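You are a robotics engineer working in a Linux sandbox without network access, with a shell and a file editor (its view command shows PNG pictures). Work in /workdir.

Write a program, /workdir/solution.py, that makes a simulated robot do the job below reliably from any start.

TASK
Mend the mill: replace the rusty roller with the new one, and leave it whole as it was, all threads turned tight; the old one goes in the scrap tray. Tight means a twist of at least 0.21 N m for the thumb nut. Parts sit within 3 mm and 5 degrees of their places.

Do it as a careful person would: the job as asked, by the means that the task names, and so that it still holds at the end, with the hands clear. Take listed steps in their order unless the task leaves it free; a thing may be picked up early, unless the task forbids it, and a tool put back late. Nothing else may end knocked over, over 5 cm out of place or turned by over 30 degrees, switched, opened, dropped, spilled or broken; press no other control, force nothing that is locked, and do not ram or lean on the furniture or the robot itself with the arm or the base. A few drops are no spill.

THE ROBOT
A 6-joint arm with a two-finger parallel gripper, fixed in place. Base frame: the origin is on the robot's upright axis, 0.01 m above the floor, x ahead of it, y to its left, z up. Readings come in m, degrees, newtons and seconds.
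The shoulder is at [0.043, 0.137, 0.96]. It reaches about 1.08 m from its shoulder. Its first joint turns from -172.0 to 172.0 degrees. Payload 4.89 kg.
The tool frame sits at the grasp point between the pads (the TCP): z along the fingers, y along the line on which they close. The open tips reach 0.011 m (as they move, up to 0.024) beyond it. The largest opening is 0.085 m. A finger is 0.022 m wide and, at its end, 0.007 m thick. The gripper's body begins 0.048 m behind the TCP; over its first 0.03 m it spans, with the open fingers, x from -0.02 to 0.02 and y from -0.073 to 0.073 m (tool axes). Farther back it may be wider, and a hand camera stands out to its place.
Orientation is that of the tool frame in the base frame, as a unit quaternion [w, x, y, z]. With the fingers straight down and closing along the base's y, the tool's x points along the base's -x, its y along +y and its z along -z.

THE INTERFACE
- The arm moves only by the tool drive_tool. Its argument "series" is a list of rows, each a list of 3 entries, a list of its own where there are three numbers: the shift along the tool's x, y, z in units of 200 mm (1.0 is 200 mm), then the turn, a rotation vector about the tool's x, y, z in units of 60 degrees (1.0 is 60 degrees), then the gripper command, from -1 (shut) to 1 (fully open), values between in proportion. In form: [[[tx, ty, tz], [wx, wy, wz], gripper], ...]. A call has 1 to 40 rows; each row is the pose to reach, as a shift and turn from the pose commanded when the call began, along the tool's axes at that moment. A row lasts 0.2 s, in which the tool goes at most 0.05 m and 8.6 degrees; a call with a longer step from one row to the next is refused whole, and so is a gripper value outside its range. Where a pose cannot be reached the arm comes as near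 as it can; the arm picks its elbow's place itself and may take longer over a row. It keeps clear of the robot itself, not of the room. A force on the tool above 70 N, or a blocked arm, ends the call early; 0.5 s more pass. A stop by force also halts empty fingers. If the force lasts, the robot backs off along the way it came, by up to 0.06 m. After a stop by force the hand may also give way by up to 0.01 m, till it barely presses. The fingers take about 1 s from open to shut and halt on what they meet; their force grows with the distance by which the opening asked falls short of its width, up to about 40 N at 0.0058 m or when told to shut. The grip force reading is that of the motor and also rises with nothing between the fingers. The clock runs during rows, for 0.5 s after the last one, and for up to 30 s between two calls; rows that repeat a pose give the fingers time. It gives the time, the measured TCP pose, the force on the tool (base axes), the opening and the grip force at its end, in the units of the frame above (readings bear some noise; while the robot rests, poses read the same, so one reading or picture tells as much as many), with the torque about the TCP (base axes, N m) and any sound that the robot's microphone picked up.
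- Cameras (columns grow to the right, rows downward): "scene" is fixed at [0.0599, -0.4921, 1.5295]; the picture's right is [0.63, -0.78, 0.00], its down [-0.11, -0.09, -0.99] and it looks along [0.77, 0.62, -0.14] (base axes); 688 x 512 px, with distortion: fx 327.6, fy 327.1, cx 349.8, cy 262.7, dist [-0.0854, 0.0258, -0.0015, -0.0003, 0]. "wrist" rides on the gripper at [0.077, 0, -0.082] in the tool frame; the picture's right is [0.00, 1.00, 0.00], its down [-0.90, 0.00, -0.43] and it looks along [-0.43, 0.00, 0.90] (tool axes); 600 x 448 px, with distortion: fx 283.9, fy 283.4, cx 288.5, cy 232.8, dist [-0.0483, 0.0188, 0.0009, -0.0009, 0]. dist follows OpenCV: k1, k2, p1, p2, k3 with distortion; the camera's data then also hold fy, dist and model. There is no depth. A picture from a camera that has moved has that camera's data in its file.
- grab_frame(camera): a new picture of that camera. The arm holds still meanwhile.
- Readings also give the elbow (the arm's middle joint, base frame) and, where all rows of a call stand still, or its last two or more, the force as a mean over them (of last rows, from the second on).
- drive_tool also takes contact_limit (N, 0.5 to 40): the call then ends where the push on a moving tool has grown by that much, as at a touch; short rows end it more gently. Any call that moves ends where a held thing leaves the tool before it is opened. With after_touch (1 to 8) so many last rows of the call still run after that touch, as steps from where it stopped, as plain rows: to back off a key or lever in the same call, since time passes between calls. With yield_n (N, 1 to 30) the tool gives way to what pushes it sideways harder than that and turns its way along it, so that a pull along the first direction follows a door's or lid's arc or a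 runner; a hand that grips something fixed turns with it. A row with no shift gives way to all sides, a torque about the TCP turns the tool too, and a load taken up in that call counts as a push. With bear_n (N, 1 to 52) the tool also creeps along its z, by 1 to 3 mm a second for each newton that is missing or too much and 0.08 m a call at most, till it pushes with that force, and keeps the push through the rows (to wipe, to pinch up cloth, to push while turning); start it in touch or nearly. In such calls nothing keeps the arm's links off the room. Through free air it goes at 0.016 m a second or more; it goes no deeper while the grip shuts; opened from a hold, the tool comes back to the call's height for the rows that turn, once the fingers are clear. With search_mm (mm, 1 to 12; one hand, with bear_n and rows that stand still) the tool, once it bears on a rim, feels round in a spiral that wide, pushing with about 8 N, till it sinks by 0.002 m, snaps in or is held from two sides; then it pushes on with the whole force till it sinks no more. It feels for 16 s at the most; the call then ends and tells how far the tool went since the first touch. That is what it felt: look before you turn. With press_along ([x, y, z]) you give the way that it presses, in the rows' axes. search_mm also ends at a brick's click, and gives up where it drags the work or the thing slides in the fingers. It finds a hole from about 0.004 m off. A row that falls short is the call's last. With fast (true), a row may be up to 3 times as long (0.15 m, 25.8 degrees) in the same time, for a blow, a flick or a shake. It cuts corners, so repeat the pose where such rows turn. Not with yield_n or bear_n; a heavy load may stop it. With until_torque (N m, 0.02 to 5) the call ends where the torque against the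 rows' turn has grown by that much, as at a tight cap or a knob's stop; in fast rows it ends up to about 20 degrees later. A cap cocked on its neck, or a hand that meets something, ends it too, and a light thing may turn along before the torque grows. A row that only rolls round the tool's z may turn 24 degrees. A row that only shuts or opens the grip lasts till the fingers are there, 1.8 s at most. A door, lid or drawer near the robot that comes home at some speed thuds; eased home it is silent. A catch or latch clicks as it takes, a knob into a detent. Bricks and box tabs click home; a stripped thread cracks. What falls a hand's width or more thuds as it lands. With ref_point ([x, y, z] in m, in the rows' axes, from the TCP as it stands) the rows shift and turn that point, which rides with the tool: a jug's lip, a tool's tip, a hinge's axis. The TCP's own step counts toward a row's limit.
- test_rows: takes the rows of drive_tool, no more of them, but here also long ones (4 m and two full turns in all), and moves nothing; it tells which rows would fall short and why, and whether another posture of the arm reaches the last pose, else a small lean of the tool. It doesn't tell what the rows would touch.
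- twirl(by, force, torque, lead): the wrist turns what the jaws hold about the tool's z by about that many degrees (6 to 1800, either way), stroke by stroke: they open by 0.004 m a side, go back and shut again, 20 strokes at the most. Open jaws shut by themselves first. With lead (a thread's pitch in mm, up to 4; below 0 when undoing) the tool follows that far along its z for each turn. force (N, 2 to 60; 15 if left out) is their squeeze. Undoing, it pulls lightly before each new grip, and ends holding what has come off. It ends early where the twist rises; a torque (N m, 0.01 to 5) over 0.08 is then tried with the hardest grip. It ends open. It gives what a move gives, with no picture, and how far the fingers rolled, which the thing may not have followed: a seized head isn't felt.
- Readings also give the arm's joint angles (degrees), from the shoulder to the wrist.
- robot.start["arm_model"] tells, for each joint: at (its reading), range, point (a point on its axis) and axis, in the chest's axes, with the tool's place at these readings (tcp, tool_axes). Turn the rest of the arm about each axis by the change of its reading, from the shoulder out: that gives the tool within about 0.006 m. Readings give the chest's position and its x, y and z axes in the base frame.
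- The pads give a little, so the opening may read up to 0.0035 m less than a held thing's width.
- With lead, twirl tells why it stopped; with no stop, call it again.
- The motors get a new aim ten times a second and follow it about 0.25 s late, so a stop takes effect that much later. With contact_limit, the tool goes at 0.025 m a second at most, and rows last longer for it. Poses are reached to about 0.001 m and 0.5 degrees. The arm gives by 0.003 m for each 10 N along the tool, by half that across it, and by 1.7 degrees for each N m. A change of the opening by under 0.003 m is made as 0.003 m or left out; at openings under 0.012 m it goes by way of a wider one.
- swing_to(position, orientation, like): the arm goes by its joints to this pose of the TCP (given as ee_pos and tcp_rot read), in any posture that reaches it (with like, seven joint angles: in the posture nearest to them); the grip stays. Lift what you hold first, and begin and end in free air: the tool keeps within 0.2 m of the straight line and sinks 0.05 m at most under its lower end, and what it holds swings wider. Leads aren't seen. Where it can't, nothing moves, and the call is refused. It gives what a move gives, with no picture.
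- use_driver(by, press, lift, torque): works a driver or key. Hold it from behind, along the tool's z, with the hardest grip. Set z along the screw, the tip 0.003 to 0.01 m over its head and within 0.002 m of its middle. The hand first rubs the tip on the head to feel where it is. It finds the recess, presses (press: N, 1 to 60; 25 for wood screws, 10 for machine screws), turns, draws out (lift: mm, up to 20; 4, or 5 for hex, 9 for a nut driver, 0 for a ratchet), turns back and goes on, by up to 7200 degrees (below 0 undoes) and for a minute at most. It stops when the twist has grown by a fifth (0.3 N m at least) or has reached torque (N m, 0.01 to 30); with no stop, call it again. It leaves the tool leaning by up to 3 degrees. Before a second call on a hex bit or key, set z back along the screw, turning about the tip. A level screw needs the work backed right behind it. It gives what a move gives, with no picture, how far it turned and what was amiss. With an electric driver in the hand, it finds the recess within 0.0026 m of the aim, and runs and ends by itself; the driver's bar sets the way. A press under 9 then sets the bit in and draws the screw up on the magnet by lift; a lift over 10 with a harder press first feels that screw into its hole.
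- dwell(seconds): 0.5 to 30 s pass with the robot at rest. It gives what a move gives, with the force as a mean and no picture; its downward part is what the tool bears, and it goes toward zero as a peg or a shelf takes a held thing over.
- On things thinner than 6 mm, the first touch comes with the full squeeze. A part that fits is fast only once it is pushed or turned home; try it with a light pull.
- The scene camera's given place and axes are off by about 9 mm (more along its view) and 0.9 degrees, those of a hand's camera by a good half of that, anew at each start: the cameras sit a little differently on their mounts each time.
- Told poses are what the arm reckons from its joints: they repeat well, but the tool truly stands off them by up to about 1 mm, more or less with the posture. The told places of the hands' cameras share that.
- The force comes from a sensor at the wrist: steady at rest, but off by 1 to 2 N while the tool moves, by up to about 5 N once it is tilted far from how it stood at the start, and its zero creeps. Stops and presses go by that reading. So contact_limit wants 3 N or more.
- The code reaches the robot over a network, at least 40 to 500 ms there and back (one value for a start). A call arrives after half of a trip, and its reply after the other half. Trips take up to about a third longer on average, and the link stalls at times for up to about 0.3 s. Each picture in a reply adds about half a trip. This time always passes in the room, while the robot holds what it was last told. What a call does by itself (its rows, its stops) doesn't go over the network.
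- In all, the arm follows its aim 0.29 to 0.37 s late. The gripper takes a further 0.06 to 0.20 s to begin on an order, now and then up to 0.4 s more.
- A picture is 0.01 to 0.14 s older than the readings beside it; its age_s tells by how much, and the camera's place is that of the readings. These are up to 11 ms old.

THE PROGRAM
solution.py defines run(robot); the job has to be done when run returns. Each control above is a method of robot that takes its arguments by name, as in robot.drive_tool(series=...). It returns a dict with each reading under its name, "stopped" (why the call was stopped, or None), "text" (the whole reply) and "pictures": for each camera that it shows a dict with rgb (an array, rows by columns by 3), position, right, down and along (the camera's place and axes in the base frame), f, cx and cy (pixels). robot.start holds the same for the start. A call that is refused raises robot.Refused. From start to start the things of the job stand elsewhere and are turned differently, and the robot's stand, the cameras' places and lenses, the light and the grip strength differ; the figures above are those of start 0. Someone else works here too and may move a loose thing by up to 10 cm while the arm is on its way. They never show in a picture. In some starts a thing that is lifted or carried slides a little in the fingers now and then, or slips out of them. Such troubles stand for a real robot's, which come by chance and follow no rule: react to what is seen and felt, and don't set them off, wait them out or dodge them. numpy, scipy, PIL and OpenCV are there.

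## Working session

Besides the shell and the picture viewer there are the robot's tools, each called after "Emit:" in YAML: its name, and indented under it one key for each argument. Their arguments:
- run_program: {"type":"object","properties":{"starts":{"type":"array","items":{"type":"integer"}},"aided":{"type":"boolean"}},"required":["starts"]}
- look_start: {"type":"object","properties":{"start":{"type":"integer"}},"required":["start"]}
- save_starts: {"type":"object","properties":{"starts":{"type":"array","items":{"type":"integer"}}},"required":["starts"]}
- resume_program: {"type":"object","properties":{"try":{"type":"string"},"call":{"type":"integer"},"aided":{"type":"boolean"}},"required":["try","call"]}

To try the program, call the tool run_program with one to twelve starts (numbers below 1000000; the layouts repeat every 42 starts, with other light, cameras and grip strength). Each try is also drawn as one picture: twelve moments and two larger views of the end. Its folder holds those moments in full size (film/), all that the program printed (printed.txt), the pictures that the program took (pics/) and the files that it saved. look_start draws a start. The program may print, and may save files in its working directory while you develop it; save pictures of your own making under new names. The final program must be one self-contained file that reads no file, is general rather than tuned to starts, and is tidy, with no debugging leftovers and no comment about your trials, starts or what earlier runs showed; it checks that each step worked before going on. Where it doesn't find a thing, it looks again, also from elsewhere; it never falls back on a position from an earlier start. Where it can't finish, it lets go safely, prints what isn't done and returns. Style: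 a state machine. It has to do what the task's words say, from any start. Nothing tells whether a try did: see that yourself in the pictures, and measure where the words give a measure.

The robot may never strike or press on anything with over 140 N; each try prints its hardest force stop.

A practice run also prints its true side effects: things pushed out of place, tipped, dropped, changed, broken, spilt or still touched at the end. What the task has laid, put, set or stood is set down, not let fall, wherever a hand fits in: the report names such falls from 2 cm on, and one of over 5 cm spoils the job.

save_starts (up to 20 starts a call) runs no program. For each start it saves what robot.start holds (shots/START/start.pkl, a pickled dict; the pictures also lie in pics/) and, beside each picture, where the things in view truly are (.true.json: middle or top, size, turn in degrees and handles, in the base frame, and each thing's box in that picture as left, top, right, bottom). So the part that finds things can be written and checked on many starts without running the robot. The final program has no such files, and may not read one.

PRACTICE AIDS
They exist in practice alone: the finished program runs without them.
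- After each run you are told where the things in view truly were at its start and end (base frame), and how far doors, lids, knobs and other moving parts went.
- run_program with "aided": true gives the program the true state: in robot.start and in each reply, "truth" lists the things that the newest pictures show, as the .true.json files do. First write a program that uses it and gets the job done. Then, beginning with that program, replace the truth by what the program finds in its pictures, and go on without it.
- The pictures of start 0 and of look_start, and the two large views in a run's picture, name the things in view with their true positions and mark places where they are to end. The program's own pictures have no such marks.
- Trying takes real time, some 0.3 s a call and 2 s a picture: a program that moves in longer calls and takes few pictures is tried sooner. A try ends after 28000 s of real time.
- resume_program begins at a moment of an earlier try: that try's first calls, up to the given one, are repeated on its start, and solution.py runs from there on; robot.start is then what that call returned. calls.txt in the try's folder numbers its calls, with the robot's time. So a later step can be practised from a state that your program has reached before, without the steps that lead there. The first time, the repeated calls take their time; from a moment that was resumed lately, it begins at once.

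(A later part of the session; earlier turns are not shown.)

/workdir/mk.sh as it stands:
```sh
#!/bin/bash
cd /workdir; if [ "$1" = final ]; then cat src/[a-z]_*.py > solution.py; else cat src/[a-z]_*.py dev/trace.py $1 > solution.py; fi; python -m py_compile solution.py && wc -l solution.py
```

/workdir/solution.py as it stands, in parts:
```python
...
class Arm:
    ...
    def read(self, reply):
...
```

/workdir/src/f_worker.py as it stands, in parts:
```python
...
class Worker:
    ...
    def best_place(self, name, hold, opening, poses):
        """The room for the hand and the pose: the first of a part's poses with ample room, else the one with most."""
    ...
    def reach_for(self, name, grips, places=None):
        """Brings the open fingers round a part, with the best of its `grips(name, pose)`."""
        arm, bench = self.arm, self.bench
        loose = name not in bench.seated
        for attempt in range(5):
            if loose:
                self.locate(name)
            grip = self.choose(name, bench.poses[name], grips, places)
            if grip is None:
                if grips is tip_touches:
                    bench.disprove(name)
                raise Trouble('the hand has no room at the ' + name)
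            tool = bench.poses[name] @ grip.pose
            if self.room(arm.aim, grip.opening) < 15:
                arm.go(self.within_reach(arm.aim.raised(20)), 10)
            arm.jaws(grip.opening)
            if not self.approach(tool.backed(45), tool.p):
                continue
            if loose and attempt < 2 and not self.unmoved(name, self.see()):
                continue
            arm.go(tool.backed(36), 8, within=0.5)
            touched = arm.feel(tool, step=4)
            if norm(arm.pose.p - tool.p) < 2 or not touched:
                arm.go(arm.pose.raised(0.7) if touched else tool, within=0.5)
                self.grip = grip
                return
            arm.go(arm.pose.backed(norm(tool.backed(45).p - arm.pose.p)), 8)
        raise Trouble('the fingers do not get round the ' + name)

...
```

```bash
cd /workdir && cat src/c_shapes.py; ls; cat lg
```

```text
# ---------------------------------------------------------------- models of the things

class Piece:
    """A convex prism, with samples along its edges and over its faces."""

    def __init__(self, outline, low, high, colour, smooth=False, place=Pose(), taper=1.0):
        outline = np.array(outline, float)
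        count = len(outline)
        foot = place(np.c_[outline, np.full(count, low)])
        head = place(np.c_[outline * taper, np.full(count, high)])
        sides = unit(np.cross(np.roll(foot, -1, 0) - foot, head - foot))
        self.colour = colour
        self.corners = np.vstack([foot, head])
        self.normals = np.vstack([sides, -place.axis, place.axis])
        self.offsets = (self.normals * np.vstack([foot, foot[0], head[0]])).sum(1)
        edges, skin = [], []
        for i in range(count):
            j = (i + 1) % count
            for a, b, other, soft in ((foot[i], foot[j], -place.axis, 0), (head[i], head[j], place.axis, 0),
                                      (foot[i], head[i], sides[i - 1], smooth)):
                edges += [np.r_[p, unit(b - a), sides[i], other, soft] for p in self.spread(a, b, 2.5)]
            for a, b in zip(self.spread(foot[i], foot[j], 7.0), self.spread(head[i], head[j], 7.0 * taper)):
                skin += [np.r_[p, sides[i]] for p in self.spread(a, b, 7.0)]
        low_corner, high_corner = outline.min(0), outline.max(0)
        for z, normal in ((low, -place.axis), (high, place.axis)):
            grid = place([(x, y, z) for x in self.spread(low_corner[0], high_corner[0], 5.0)
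                          for y in self.spread(low_corner[1], high_corner[1], 5.0)])
            skin += [np.r_[p, normal] for p in grid if (self.normals @ p - self.offsets).max() < 0.01]
        self.edges, self.skin = np.array(edges), np.array(skin)

    @staticmethod
    def spread(a, b, spacing):
        count = max(1, int(round(norm(b - a) / spacing)))
        return [a + (b - a) * (k + 0.5) / count for k in range(count)]


def box(xs, ys, zs, colour, place=Pose()):
    return Piece([(xs[0], ys[0]), (xs[1], ys[0]), (xs[1], ys[1]), (xs[0], ys[1])], *zs, colour, place=place)


def rod(diameter, low, high, colour, at=(0, 0), taper=1.0):
    count = 24 if diameter > 20 else 16
    angles = np.arange(count) * 2 * np.pi / count
    outline = np.c_[np.cos(angles), np.sin(angles)] * diameter / (1 + np.cos(np.pi / count))
    return Piece(outline, low, high, colour, True, Pose([*at, 0]), taper)


def hole(diameter, z, at=(0, 0)):
    """Edge samples round the mouth of a bore in a top face."""
    spokes = [rot(Z * a)[:, 0] for a in np.arange(0, 360, 15)]
    return np.array([np.r_[vec(*at, z) + s * diameter / 2, np.cross(Z, s), Z, Z, 0] for s in spokes])


class Shape:
    """A rigid thing made of convex pieces."""

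    def __init__(self, pieces, holes=()):
        self.pieces = pieces
        self.normals = np.vstack([p.normals for p in pieces]).astype(np.float32)
        self.offsets = np.concatenate([p.offsets for p in pieces]).astype(np.float32)
        self.firsts = np.cumsum([0] + [len(p.offsets) for p in pieces[:-1]])
        self.corners = np.vstack([p.corners for p in pieces])
        self.low, self.high = self.corners.min(0), self.corners.max(0)
        self.middle = (self.low + self.high) / 2
        self.radius = np.linalg.norm(self.corners - self.middle, axis=1).max()
        edges = np.vstack([p.edges for p in pieces] + list(holes))
        self.edges = edges[self.distance(edges[:, :3]) > -0.2]
        skin = np.vstack([p.skin for p in pieces])
        outside = self.distance(skin[:, :3] + 0.3 * skin[:, 3:]) > 0
        self.skin = skin[outside]
        self.colours = np.concatenate([[p.colour] * len(p.skin) for p in pieces])[outside]
        cloud = np.vstack([self.corners, self.edges[:, :3], self.skin[:, :3]])
        self.cloud = cloud[np.unique(np.round(cloud / 6), axis=0, return_index=True)[1]]

    def distance(self, points, cap=40.0):
        """A lower bound of each point's distance from the shape; negative inside."""
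        result = np.full(len(points), cap)
        near = (np.maximum(self.low - points, points - self.high).max(1) < cap)
        if near.any():
            heights = points[near].astype(np.float32) @ self.normals.T - self.offsets
            result[near] = np.minimum(np.maximum.reduceat(heights, self.firsts, 1).min(1), cap)
        return result

    def hides(self, eye, points):
        """Which points the shape covers as seen from the eye."""
        hidden = np.zeros(len(points), bool)
        near = np.linalg.norm(np.cross(unit(points - eye), self.middle - eye), axis=1) < self.radius
        if near.any():
            heights = points[near].astype(np.float32) @ self.normals.T - (self.offsets - np.float32(0.25))
            rates = (eye - points[near]).astype(np.float32) @ self.normals.T
            cuts = -heights / np.where(rates == 0, np.float32(1e-6), rates)
            enter = np.maximum.reduceat(np.where(rates < 0, cuts, 0), self.firsts, 1)
            leave = np.minimum.reduceat(np.where(rates >= 0, cuts, 1), self.firsts, 1)
            hidden[near] = (np.maximum(enter, 0) < np.minimum(leave, 1)).any(1)
        return hidden


BENCH_RANGE = (775.0, 975.0)        # base heights between which the bridge is searched for
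TABLE = -135.3                      # heights and places in the mill frame
SOCKET_FOOT = -120.3
DRIVE_AT, SOUND_AT, RUSTY_AT = (0.0, 17.0), (-34.0, -17.0), (34.0, -17.0)
STUDS = {'left nut': (-88.0, 0.0), 'right nut': (88.0, 0.0)}
KNOB = vec(77, 0, 62)               # in the crank's frame
PITCH = 1.25
TOOTH = 30.0


def roller_shape(colour, flanks, square=False):
    """A roller along z, from the end of its lower pin."""
    tooth = [(18.5, -2.2), (27.0, -0.6), (27.0, 0.6), (18.5, 2.2)]
    teeth = [Piece(tooth, 88, 101.5, flanks, place=Pose().spun(a)) for a in np.arange(0, 360, TOOTH)]
    end = [box((-4.1, 4.1), (-4.1, 4.1), (136, 157.5), colour)] if square else []
    return Shape([rod(12, 0, 13, colour), rod(40.5, 13, 87, flanks), rod(39, 87, 103, colour),
                  rod(24, 103, 111, colour), rod(12, 111, 136, colour)] + teeth + end)


def frame_walls(x, y, thick, zs, colour):
    return [box((-x, x), (-y, thick - y), zs, colour), box((-x, x), (y - thick, y), zs, colour),
            box((-x, thick - x), (-y, y), zs, colour), box((x - thick, x), (-y, y), zs, colour)]


def tip_reach(opening):
    """How far the finger tips stand beyond the TCP."""
    return float(np.sqrt(57.2 ** 2 - (opening / 2 - 5) ** 2) - 33.1)


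HANDS = {}


def hand_shape(opening):
    """The gripper in the tool frame."""
    opening = round(opening)
    if opening not in HANDS:
        half, tip = opening / 2, tip_reach(opening)
        pieces = [box((-18, 18), (-36, 36), (-90, -48), 'dark'), rod(78, -200, -90, 'dark'),
                  box((-55, -30), (-17, 17), (-117, -76), 'dark')]
        y, z, _ = vec(30.6, -83.6, 0) + rot(Z * (39 - 0.54 * opening)) @ X * 31.7
        link = [(10, -50), (28, -90), (y + 5, z - 7), (y + 7, z + 1), (half + 32, tip - 51), (half + 26, tip - 43),
                (half + 3, tip - 40)]
        rib = [(half + 6, tip - 40), (half + 13, tip - 40), (half + 12, tip - 9), (half + 6, tip - 4)]
        for side in (0, 180):
            place = Pose(R=rot(Z * side) @ np.array([Y, Z, X]).T)
            pieces += [box((half, half + 7.5), (tip - 40, tip), (-11, 11), 'dark', place),
                       Piece(rib, -7, 7, 'dark', place=place),
                       Piece(cv2.convexHull(np.float32(link))[:, 0], -16, 16, 'dark', place=place)]
        HANDS[opening] = Shape(pieces)
    return HANDS[opening]


AXLES = (DRIVE_AT, SOUND_AT, RUSTY_AT)
NEW_ROLLER, DRIVE_ROLLER = roller_shape('bright', 'mirror'), roller_shape('bright', 'mirror', square=True)
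RUSTY_ROLLER = roller_shape('brown', 'brown')
FRAME = Shape([box((-110, 110), (-60, 60), (TABLE, -107.5), 'red'), box((-138, 138), (-13, 13), (TABLE, -129), 'red'),
               box((-13, 13), (-84, -60), (-110, -107.5), 'steel')] + frame_walls(110, 60, 4, (-108, -101), 'red')
              + [rod(22, -108, -6, 'red', at) for at in STUDS.values()]
              + [rod(8, -6, 21, 'steel', at) for at in STUDS.values()], [hole(14.7, -107.5, at) for at in AXLES])
BRIDGE = Shape([box((-105, 105), (-29, 29), (-6, 6), 'yellow')] + [rod(25.2, 6, 16, 'brown', at) for at in AXLES],
               [hole(10.5, 6, at) for at in STUDS.values()] + [hole(14.5, 16, at) for at in AXLES])
NUT = Shape([rod(29.4, -2, 7, 'dark'), rod(18, -7, -2, 'dark')])
CRANK = Shape([box((-12, 12), (-12, 12), (0, 23), 'steel'), box((-12, 89.5), (-12, 12), (23, 29), 'steel'),
               rod(20.8, 29, 68, 'brown', (77, 0), 1.3), rod(27, 68, 78, 'brown', (77, 0), 0.69)])
STAND = Shape([box((-32, 32), (-32, 32), (0, 20), 'brown')], [hole(15.5, 20)])
TRAY = Shape([box((-54, 54), (-99, 99), (0, 4), 'dark')] + frame_walls(54, 99, 4, (0, 30), 'dark'))
CAMERA_BODY = Shape([box((55, 99), (-22, 22), (-115, -72), 'dark')])
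CAMERA_AT, CAMERA_ALONG = vec(77, 0, -82), unit([-0.43, 0, 0.9])

SHAPES = {'frame': FRAME, 'bridge': BRIDGE, 'drive roller': DRIVE_ROLLER, 'sound roller': NEW_ROLLER,
          'rusty roller': RUSTY_ROLLER, 'new roller': NEW_ROLLER, 'crank': CRANK, 'left nut': NUT, 'right nut': NUT,
          'stand': STAND, 'tray': TRAY}
SEATS = {'frame': Pose(), 'bridge': Pose(), 'drive roller': Pose([*DRIVE_AT, SOCKET_FOOT]).spun(15),
         'sound roller': Pose([*SOUND_AT, SOCKET_FOOT]), 'rusty roller': Pose([*RUSTY_AT, SOCKET_FOOT]),
         'crank': Pose([*DRIVE_AT, 16.9], rot(Z * -75) @ rot(Y * 2.6)),
         **{name: Pose([*at, 13]) for name, at in STUDS.items()}}

# How each shape may rest: the turn from upright, the yaws to try, and how far it may tilt from there.
ROUND = range(0, 360, 15)
ROLLER_RESTS = [(rot(Y * 0), (0, 10, 20), 0.0)] + [(rot(Y * tilt), ROUND, 5.0) for tilt in (85.5, 70, 55, 102, 15)]
RESTS = {NEW_ROLLER: ROLLER_RESTS, RUSTY_ROLLER: ROLLER_RESTS, DRIVE_ROLLER: ROLLER_RESTS,
         NUT: [(rot(Y * 0), (0,), 0.0), (rot(Y * 90), ROUND, 2.0), (rot(Y * 180), (0,), 0.0)],
         CRANK: [(rot(turn), ROUND, 1.0) for turn in (Y * 16, X * 90, X * -90, Y * 151)]
         + [(rot(Y * pitch) @ rot(X * side), ROUND, 8.0) for pitch in (20, -20) for side in (90, -90)],
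         BRIDGE: [(rot(turn), range(0, 360, 6), 0.0) for turn in (Y * 0, Y * 180, X * 90, X * -90)]
         + [(rot(Y * tilt), ROUND, 0.0) for tilt in (90, -90)],
         STAND: [(rot(Y * 0), range(0, 90, 10), 0.0)], TRAY: [(rot(Y * 0), range(0, 180, 6), 0.0)]}
# Spots on top of other things where a fallen part may come to lie.
LEDGES = {'frame': [(x, y, -107.5) for x in (-81, -27, 27, 81) for y in (-28, 28)],
          'bridge': [(x, 0, 6) for x in (-65, 0, 65)], 'stand': [(0, 0, 20), (0, 0, 7)],
          'tray': [(x, y, 4) for x in (-20, 20) for y in (-60, 0, 60)]}


def resting(shape, turn, place):
    """The pose with the given axes, its middle over the place and its lowest point at the place's height."""
    middle = turn @ shape.middle
    return Pose(place - vec(middle[0], middle[1], (shape.corners @ turn[2]).min()), turn)
__pycache__
dev
lg
mk.sh
pics
rs
runs
shots
solution.py
src
start0
summ.py
#!/bin/bash
# lg RUN [grep-pattern]: compact log
for d in /workdir/runs/$1; do echo "# $(basename $d)"; grep -E "${2:-.}" $d/log.txt | sed -E -e 's/ +/ /g' -e 's/\[ /[/g' -e 's/ \]/]/g' -e 's/^ ?([0-9]+) [0-9]+s /\1 /' | cut -c1-${W:-130}; done
```

```bash
cd /workdir && ./mk.sh final && awk 'length > 120' solution.py | wc -l; (python -m pyflakes solution.py 2>&1 | head); python - <<'E'
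import ast,re,collections
src=open('solution.py').read()
t=ast.parse(src)
words=collections.Counter(re.findall(r'[A-Za-z_][A-Za-z_0-9]*',src))
names=set()
for n in ast.walk(t):
    if isinstance(n,(ast.FunctionDef,ast.ClassDef)): names.add(n.name)
    if isinstance(n,ast.Name) and isinstance(n.ctx,ast.Store): names.add(n.id)
    if isinstance(n,ast.Attribute) and isinstance(n.ctx,ast.Store): names.add(n.attr)
    if isinstance(n,ast.arg): names.add(n.arg)
    if isinstance(n,ast.alias): names.add((n.asname or n.name))
print('used once:',[n for n in names if words[n]<2])
for f in ast.walk(t):
    if isinstance(f,ast.FunctionDef):
        loads={n.id for n in ast.walk(f) if isinstance(n,ast.Name) and isinstance(n.ctx,ast.Load)}
        st={n.id for n in ast.walk(f) if isinstance(n,ast.Name) and isinstance(n.ctx,ast.Store)}|{a.arg for a in f.args.args}
        u=st-loads-{'_','self'}
        if u: print(f.name,u)
E
grep -n -i -E 'open\(|imwrite|pickle|truth|print\(|start [0-9]|trial|debug|sleep' solution.py
```

```text
2076 solution.py
0
python3.13: No module named pyflakes
used once: ['__call__', '__matmul__', 'CAMERA_ALONG']
journal_grips {'name', 'pose'}
body_grips {'name'}
carry {'attempt'}
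parking_places {'hold'}
778:        trials = np.random.default_rng(seed).uniform(*bounds.T, (100000, 6))
779:        hits = sum(sample(mask, view.project(trials[:, :3] + place)) for view, mask in zip(views, yellow))
781:            loss, bounds, strategy='randtobest1bin', maxiter=80, init=trials[np.argsort(-hits)[:200]], seed=seed,
2055:            print('While letting go:', further)
2060:    print('Not done:', '; '.join(left))
2073:            print('Trouble in "%s": %s' % (state, trouble))
```

```bash
cd /workdir && cat src/e_bench.py; sed -n 255,297p src/f_worker.py
```

```text
# ---------------------------------------------------------------- what stands where

CELL = 5.0
CHART_X, CHART_Y = (-600, 700), (-450, 450)
CLEAR_LIKENESS = {NEW_ROLLER: 0.45, DRIVE_ROLLER: 0.45, RUSTY_ROLLER: 0.35, TRAY: 0.8, STAND: 1.0,
                  BRIDGE: 1.0, CRANK: 0.72, NUT: 0.7}
FOUND, SURE = 0.6, 0.9              # merits: shares of the likeness of a clear sight


def disc(diameter):
    cells = int(diameter / CELL) // 2 * 2 + 1
    return cv2.getStructuringElement(cv2.MORPH_ELLIPSE, (cells, cells))


def opened(mask, diameter):
    return cv2.morphologyEx(mask.astype(np.uint8), cv2.MORPH_OPEN, disc(diameter)) > 0


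def depth_inside(mask):
    return cv2.distanceTransform(mask.astype(np.uint8), cv2.DIST_L2, 5) * CELL


class Bench:
    """The poses of the known things, and a chart of the table top and of the clutter on it."""

    def __init__(self, mill):
        self.mill, self.floor = mill, mill.p[2] + TABLE
        self.poses = {name: mill @ seat for name, seat in SEATS.items()}
        self.seated, self.lost, self.phantoms = set(SEATS), {'new roller'}, defaultdict(list)
        self.grid = ground_grid(mill, CHART_X, CHART_Y, TABLE, CELL)
        self.top = np.ones(self.grid.shape[:2], bool)
        self.clutter = self.inland = np.zeros(self.top.shape, np.float32)

    def things(self, *skip):
        return [(SHAPES[name], pose) for name, pose in self.poses.items() if name not in skip]

    def seat(self, name):
        return self.mill @ SEATS['rusty roller' if name == 'new roller' else name]

    def loose(self):
        return [name for name in self.poses if name not in self.seated | self.lost]

    def disprove(self, name):
        """Notes that a thing isn't where it seemed to be."""
        self.lost.add(name)
        self.phantoms[name].append(self.poses[name])

    def mounted(self, name):
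        """True if a part of the mill stands in line with its seat, be it home or not."""
        if name in ('stand', 'tray'):
            return False
        error = self.seat(name).inv() @ self.poses[name]
        return norm(error.p[:2]) < 8 and error.p[2] > -4 and error.tilt < 20

    def height_of(self, name):
        """How far over the table a thing's lowest point is."""
        return self.poses[name](SHAPES[name].corners)[:, 2].min() - self.floor

    def place_of(self, name):
        """The spot on the table under a thing's middle."""
        return vec(*self.poses[name](SHAPES[name].middle)[:2], self.floor)

    def skyline(self):
        """The height that clears every loose thing, wherever someone may have put it."""
        names = [name for name in self.loose() if self.height_of(name) < 40]
        tops = [self.poses[name](SHAPES[name].corners)[:, 2].max() for name in names]
        tops += [self.floor + min(2 * SHAPES[name].radius, 140) for name in self.lost]
        return max(tops, default=self.floor + 30) + 12

    def cells(self, points):
        return (self.mill.inv()(points)[..., :2] - (CHART_X[0], CHART_Y[0])) / CELL

    def from_edge(self, points):
        """How far inside the table's edge the points lie."""
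        return sample(self.inland, self.cells(points))

    def colour_gains(self, views):
        """The white balance that gives the table round the mill its colour in neutral light."""
        ring = ground_grid(self.mill, (-280, 280), (-160, 100), TABLE, 15).reshape(-1, 3)
        colours = [sample(view.image, view.project(ring[view.shows(ring, self.things())])) for view in views]
        return TABLE_COLOUR / np.median(np.vstack(colours), 0)

    def votes(self, views, height, *skip):
        """For each cell at this height, how many views see table through it, and how many something unknown."""
        points = self.grid + Z * height
        bare = taken = 0.0
        for view in views:
            eye_height = view.eye.p[2] - self.floor
            behind = view.eye.p + (points - view.eye.p) * eye_height / (eye_height - height)
            shown = view.shows(behind.reshape(-1, 3), self.things(*skip)).reshape(self.top.shape).astype(np.uint8)
            if height:
                shown &= sample(np.uint8(self.top), self.cells(behind))
            shown = cv2.erode(shown, disc(25))
            table = sample(view.masks['table'], view.project(points))
            bare, taken = bare + shown * table, taken + shown * (1 - table)
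        return bare, taken

    def chart(self, views, least):
        """Charts the table top.  Unknown things at least so wide count as clutter that rises steeply to the back."""
        bare, taken = self.votes(views, 0)
        _, labels, stats, _ = cv2.connectedComponentsWithStats(opened(bare > taken, 25).astype(np.uint8))
        table = np.zeros(labels.shape, np.uint8)
        cv2.fillConvexPoly(table, cv2.convexHull(cv2.findNonZero(np.uint8(labels == 1 + stats[1:, 4].argmax()))), 1)
        blocked = opened((taken >= bare) & (self.free_radius(np.ones_like(table)) > 30), least)
        self.top, self.inland = (table > 0) & ~blocked, depth_inside(table)
        behind_edge = np.maximum.accumulate(self.inland > 15)
        rise = np.zeros(blocked.shape, np.float32)
        for row in range(1, len(blocked)):
            rise[row] = (rise[row - 1] + 3 * CELL) * (blocked[row] & behind_edge[row])
        self.clutter = cv2.dilate(np.minimum(rise, 300), disc(35))

    def free_radius(self, area, *skip):
        """For each cell, the distance to the nearest known thing or to the area's edge."""
        free = area.astype(np.uint8)
        for shape, pose in self.things(*skip):
            cv2.fillConvexPoly(free, cv2.convexHull(np.round(self.cells(pose(shape.corners))).astype(np.int32)), 0)
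        return depth_inside(free)

    def strangers(self, views, height, least, *skip):
        """Places over which something unknown and at least so wide shows at this height, the stoutest first."""
        bare, taken = self.votes(views, height, *skip)
        odd = (taken > 2.5 * bare + 0.5 + (height > 50)) & (depth_inside(self.top) > 10)
        stout = cv2.GaussianBlur(depth_inside(odd), (0, 0), 1)
        places = []
        while stout.max() > least / 2 and len(places) < 16:
            row, column = np.unravel_index(stout.argmax(), stout.shape)
            places.append(self.grid[row, column])
            cv2.circle(stout, (int(column), int(row)), int(40 / CELL), 0, -1)
        return places

    def landings(self, name, near):
        """Spots on the table and on other things where a part may lie that has fallen near this place."""
        spots = [self.poses[other](spot) for other in self.poses if other != name for spot in LEDGES.get(other, ())]
        return ([spot for spot in spots if norm((spot - near)[:2]) < 250]
                + [near + (x, y, 0) for x in (-64, 0, 64) for y in (-64, 0, 64)])

    def rounds(self, near, shoulder):
        """The place itself, twice, then spots in widening circles on the part of the table that is in reach."""
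        spots = [near + rot(Z * angle)[:, 0] * radius for radius, step in ((250, 60), (500, 36))
                 for angle in range(0, 360, step)]
        return [near, near] + [spot for spot in spots
                               if sample(np.uint8(self.top), self.cells(spot)) and norm(spot - shoulder) < 1100]

    def find(self, name, views, hints=()):
        """The best fit of a resting thing, near the hints or else where something unknown shows: pose and merit."""
        shape, covers = SHAPES[name], self.things(name)
        shifts = ground_grid(Pose(), (-32, 33), (-32, 33), 0, 4).reshape(-1, 3)
        best, places = (None, 0.0), {}
        for turn, yaws, play in RESTS[shape]:
            height = 98 if 'roller' in name and turn[2, 2] > 0.9 else 10
            if height not in places:
                places[height] = [(place, self.best_views(views, place, covers))
                                  for place in hints or self.strangers(views, height, 6, name)]
            guesses = []
            for (place, near), yaw in product(places[height], yaws):
                pose = resting(shape, rot(Z * yaw) @ turn, place)
                scores = likeness(near[:3], shape, pose, covers, shifts, blur=2.0)
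                guesses.append((scores.max(), pose.shifted(shifts[scores.argmax()]), near))
            guesses.sort(key=lambda guess: -guess[0])
            for _, pose, near in [guess for guess in guesses[:40] if self.can_rest(name, guess[1], 8)][:4]:
                best = self.better(best, name, near, pose, play)
            if best[1] > SURE and 'roller' in name:
                break
        if shape is BRIDGE and hints and best[1] < SURE:
            for pose in spot_bridge(views, vec(*np.mean(hints, 0)[:2], self.floor)):
                best = self.better(best, name, views, pose, 8.0)
        return best

    def better(self, best, name, views, guess, play):
        """The better of the best pose and merit so far and those that the guess leads to."""
        pose = self.settle(name, views, self.settle(name, views, guess, play), play)
        merit = self.merit(name, views, pose)
        return (pose, merit) if merit > best[1] + 0.01 * play and self.can_rest(name, pose, max(5, play)) else best

    def can_rest(self, name, pose, slack):
        """True if a thing at this pose doesn't float, cut into another or stand where its twin or a phantom does."""
        shape = SHAPES[name]
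        room = self.clearance([(shape, pose)], (name,), clutter=False)
        twins = [place for other, place in self.things(name) if other is shape] + self.phantoms[name]
        return (room > -slack and min(room, pose(shape.corners)[:, 2].min() - self.floor) < slack
                and sample(self.clutter, self.cells(pose(shape.middle))) < 80
                and all(norm(twin(shape.middle) - pose(shape.middle)) > 12 for twin in twins))

    def merit(self, name, views, pose):
        """The share of a clear sight's likeness, with an allowance for the poses in which a thing shows faintly."""
        shape = SHAPES[name]
        faint = {NUT: pose.tilt > 135, CRANK: abs(pose.tilt - 90) < 6,
                 NEW_ROLLER: pose.tilt < 5 and pose.p[2] < self.floor + 9}.get(shape)
        clear = CLEAR_LIKENESS[shape] * (0.85 if faint else 1.0)
        return float(likeness(views, shape, pose, self.things(name), blur=1.0)[0]) / clear

    def settle(self, name, views, pose, play):
        """Fits a resting thing; a lying roller is tried at several turns of its teeth."""
        shape = SHAPES[name]
        if abs(wrap(pose.tilt, 180)) < 4:
            pose = pose.turned(rotvec(aligning(pose.axis, Z * pose.axis[2])), pose(shape.middle))
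        height = pose(shape.corners)[:, 2].min() - self.floor
        if height < 3:
            pose = pose.raised(-height)
        rolls = 'roller' in name and pose.tilt > 20
        freedom = [5, 5, play / 2 + (height > 3) / 2, play, play, 8]
        fits = [fit(views, shape, pose.spun(spin), freedom, self.things(name))
                for spin in ((0, 10, -10) if rolls else (0,))]
        return max(fits, key=lambda found: found[1])[0]

    @staticmethod
    def best_views(views, place, covers):
        probes = place + vec(*[(x, y, z) for x in (-30, 0, 30) for y in (-30, 0, 30) for z in (10, 60)])
        return sorted(views, key=lambda view: norm(view.eye.p - place) - 600 * view.shows(probes, covers).mean())[:4]

    def handiness(self, spots, shoulder):
        """How much spots on the table are worth for being far from its edge and in easy reach."""
        reach = np.linalg.norm((spots - shoulder)[..., :2], axis=-1)
        return 0.25 * np.minimum(self.from_edge(spots), 280) - 0.4 * np.maximum(reach - 830, 0)

    def parking(self, name, turns, shoulder):
        """Poses for putting a part aside, the best first: on free table top, far from its edge, near the seat."""
        shape, free = SHAPES[name], self.free_radius(self.top, name)
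        spots, options = self.grid[::4, ::4].reshape(-1, 3), []
        handy = self.handiness(spots, shoulder) - 0.3 * np.linalg.norm((spots - self.seat(name).p)[:, :2], axis=1)
        for rank, turn in enumerate(turns):
            pose = resting(shape, turn, np.zeros(3))
            margin = sample(free, self.cells(spots[:, None] + pose(np.vstack([shape.cloud[::9], shape.corners[::3]]))))
            merit = np.minimum(margin.min(1), 50) + handy - 0.5 * rank
            options += [(merit[k], pose.shifted(spots[k])) for k in np.flatnonzero(margin.min(1) > 20)]
        poses = [pose for _, pose in sorted(options, key=lambda option: -option[0])]
        return poses[:100] + poses[100:3000:11]

    def distance(self, points, skip, cap):
        """The least distance from the points to the table, the clutter and the known things."""
        least = (points[:, 2] - self.floor - sample(self.clutter, self.cells(points))).min()
        return min([least] + [shape.distance(pose.inv()(points), cap).min() for shape, pose in self.things(*skip)])

    def clearance(self, bodies, skip=(), cap=30.0, clutter=True):
        """The least distance from the bodies to the clutter and to the known things, up to the cap."""
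        least = cap
        for shape, pose in bodies:
            cloud = pose(shape.cloud)
            heights = sample(self.clutter, self.cells(cloud))
            if clutter and heights.any():
                least = min(least, (cloud[:, 2] - self.floor - heights)[heights > 0].min())
            for other, place in self.things(*skip):
                if norm(pose(shape.middle) - place(other.middle)) < shape.radius + other.radius + cap:
                    least = min(least, gap(shape, pose, other, place, cap))
        return float(least)


def gap(shape, pose, other, place, cap=30.0):
    """The distance between two shapes, up to the cap."""
    between = place.inv() @ pose
    least = other.distance(between(shape.cloud), cap).min()
    return least if least >= cap else min(least, shape.distance(between.inv()(other.cloud), cap).min())
    def locate(self, name):
        """Looks at a loose thing from two sides, and searches for it if it isn't where it was."""
        views = self.two_views(name, self.bench.poses[name](SHAPES[name].middle))
        if name in self.bench.lost or not self.confirm(name, views):
            self.search(name, views)
        return self.bench.poses[name]

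    def locate_near(self, name, distance):
        """Looks again at the loose things within this distance of the named one."""
        poses = self.bench.poses
        for other in self.bench.loose():
            if gap(SHAPES[name], poses[name], SHAPES[other], poses[other], distance) < distance:
                self.locate(other)

    def search(self, name, views=()):
        """Looks for a thing round its last place, then farther and farther off; what may be it is viewed closely."""
        bench, shape, last = self.bench, SHAPES[name], self.bench.place_of(name)
        bench.lost.add(name)
        for count, place in enumerate(bench.rounds(last, self.arm.kin.origin)):
            with suppress(NoView):
                if count == 1:
                    self.locate_near(name, 80)
                views = [*views[-4:], *self.two_views(name, place, views[-2:], 320)]
                pose, merit = bench.find(name, views)
                if merit < SURE and place is last:
                    landed = bench.find(name, views, bench.landings(name, last))
                    pose, merit = landed if landed[1] > merit else (pose, merit)
                if merit > 0.6 * FOUND:
                    views += self.two_views(name, pose(shape.middle), views[-2:])
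                    foot = vec(*pose(shape.middle)[:2], pose(shape.corners)[:, 2].min())
                    pose, merit = bench.find(name, views, [foot])
                if merit > (FOUND if place is last else 0.85 * FOUND):
                    bench.poses[name] = pose
                    bench.lost.discard(name)
                    return
        bench.phantoms[name].clear()
        raise Trouble('the %s is not to be seen' % name)

    def all_as_known(self, view, place):
        """Checks the loose things round a place; false if one of them has been moved."""
        bench = self.bench
        odd = [spot for spot in bench.strangers([view], 10, 16) if norm((spot - place)[:2]) < 200]
        doubtful = [name for name in bench.loose() if any(norm(bench.place_of(name) - spot) < 260 for spot in odd)
```

```bash
cd /workdir && sed -i 's/^CAMERA_AT, CAMERA_ALONG = .*/CAMERA_AT = vec(77, 0, -82)/' src/c_shapes.py && grep -n CAMERA_ALONG -r src dev | head -3; python - <<'E'
import re
p='/workdir/src/f_worker.py'
s=open(p).read()
old='''        for attempt in range(5):
            room, pose = self.best_place(self.held'''
assert s.count(old)==1
open(p,'w').write(s.replace(old,old.replace('attempt','_')))
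E
./mk.sh final; ls runs | tail -3; ls runs/045_start261 | head
```

```text
2076 solution.py
045_start259
045_start260
045_start261
calls.txt
film
film.png
log.txt
pics
printed.txt
solution.py
v001.pkl
v002.pkl
v003.pkl
```

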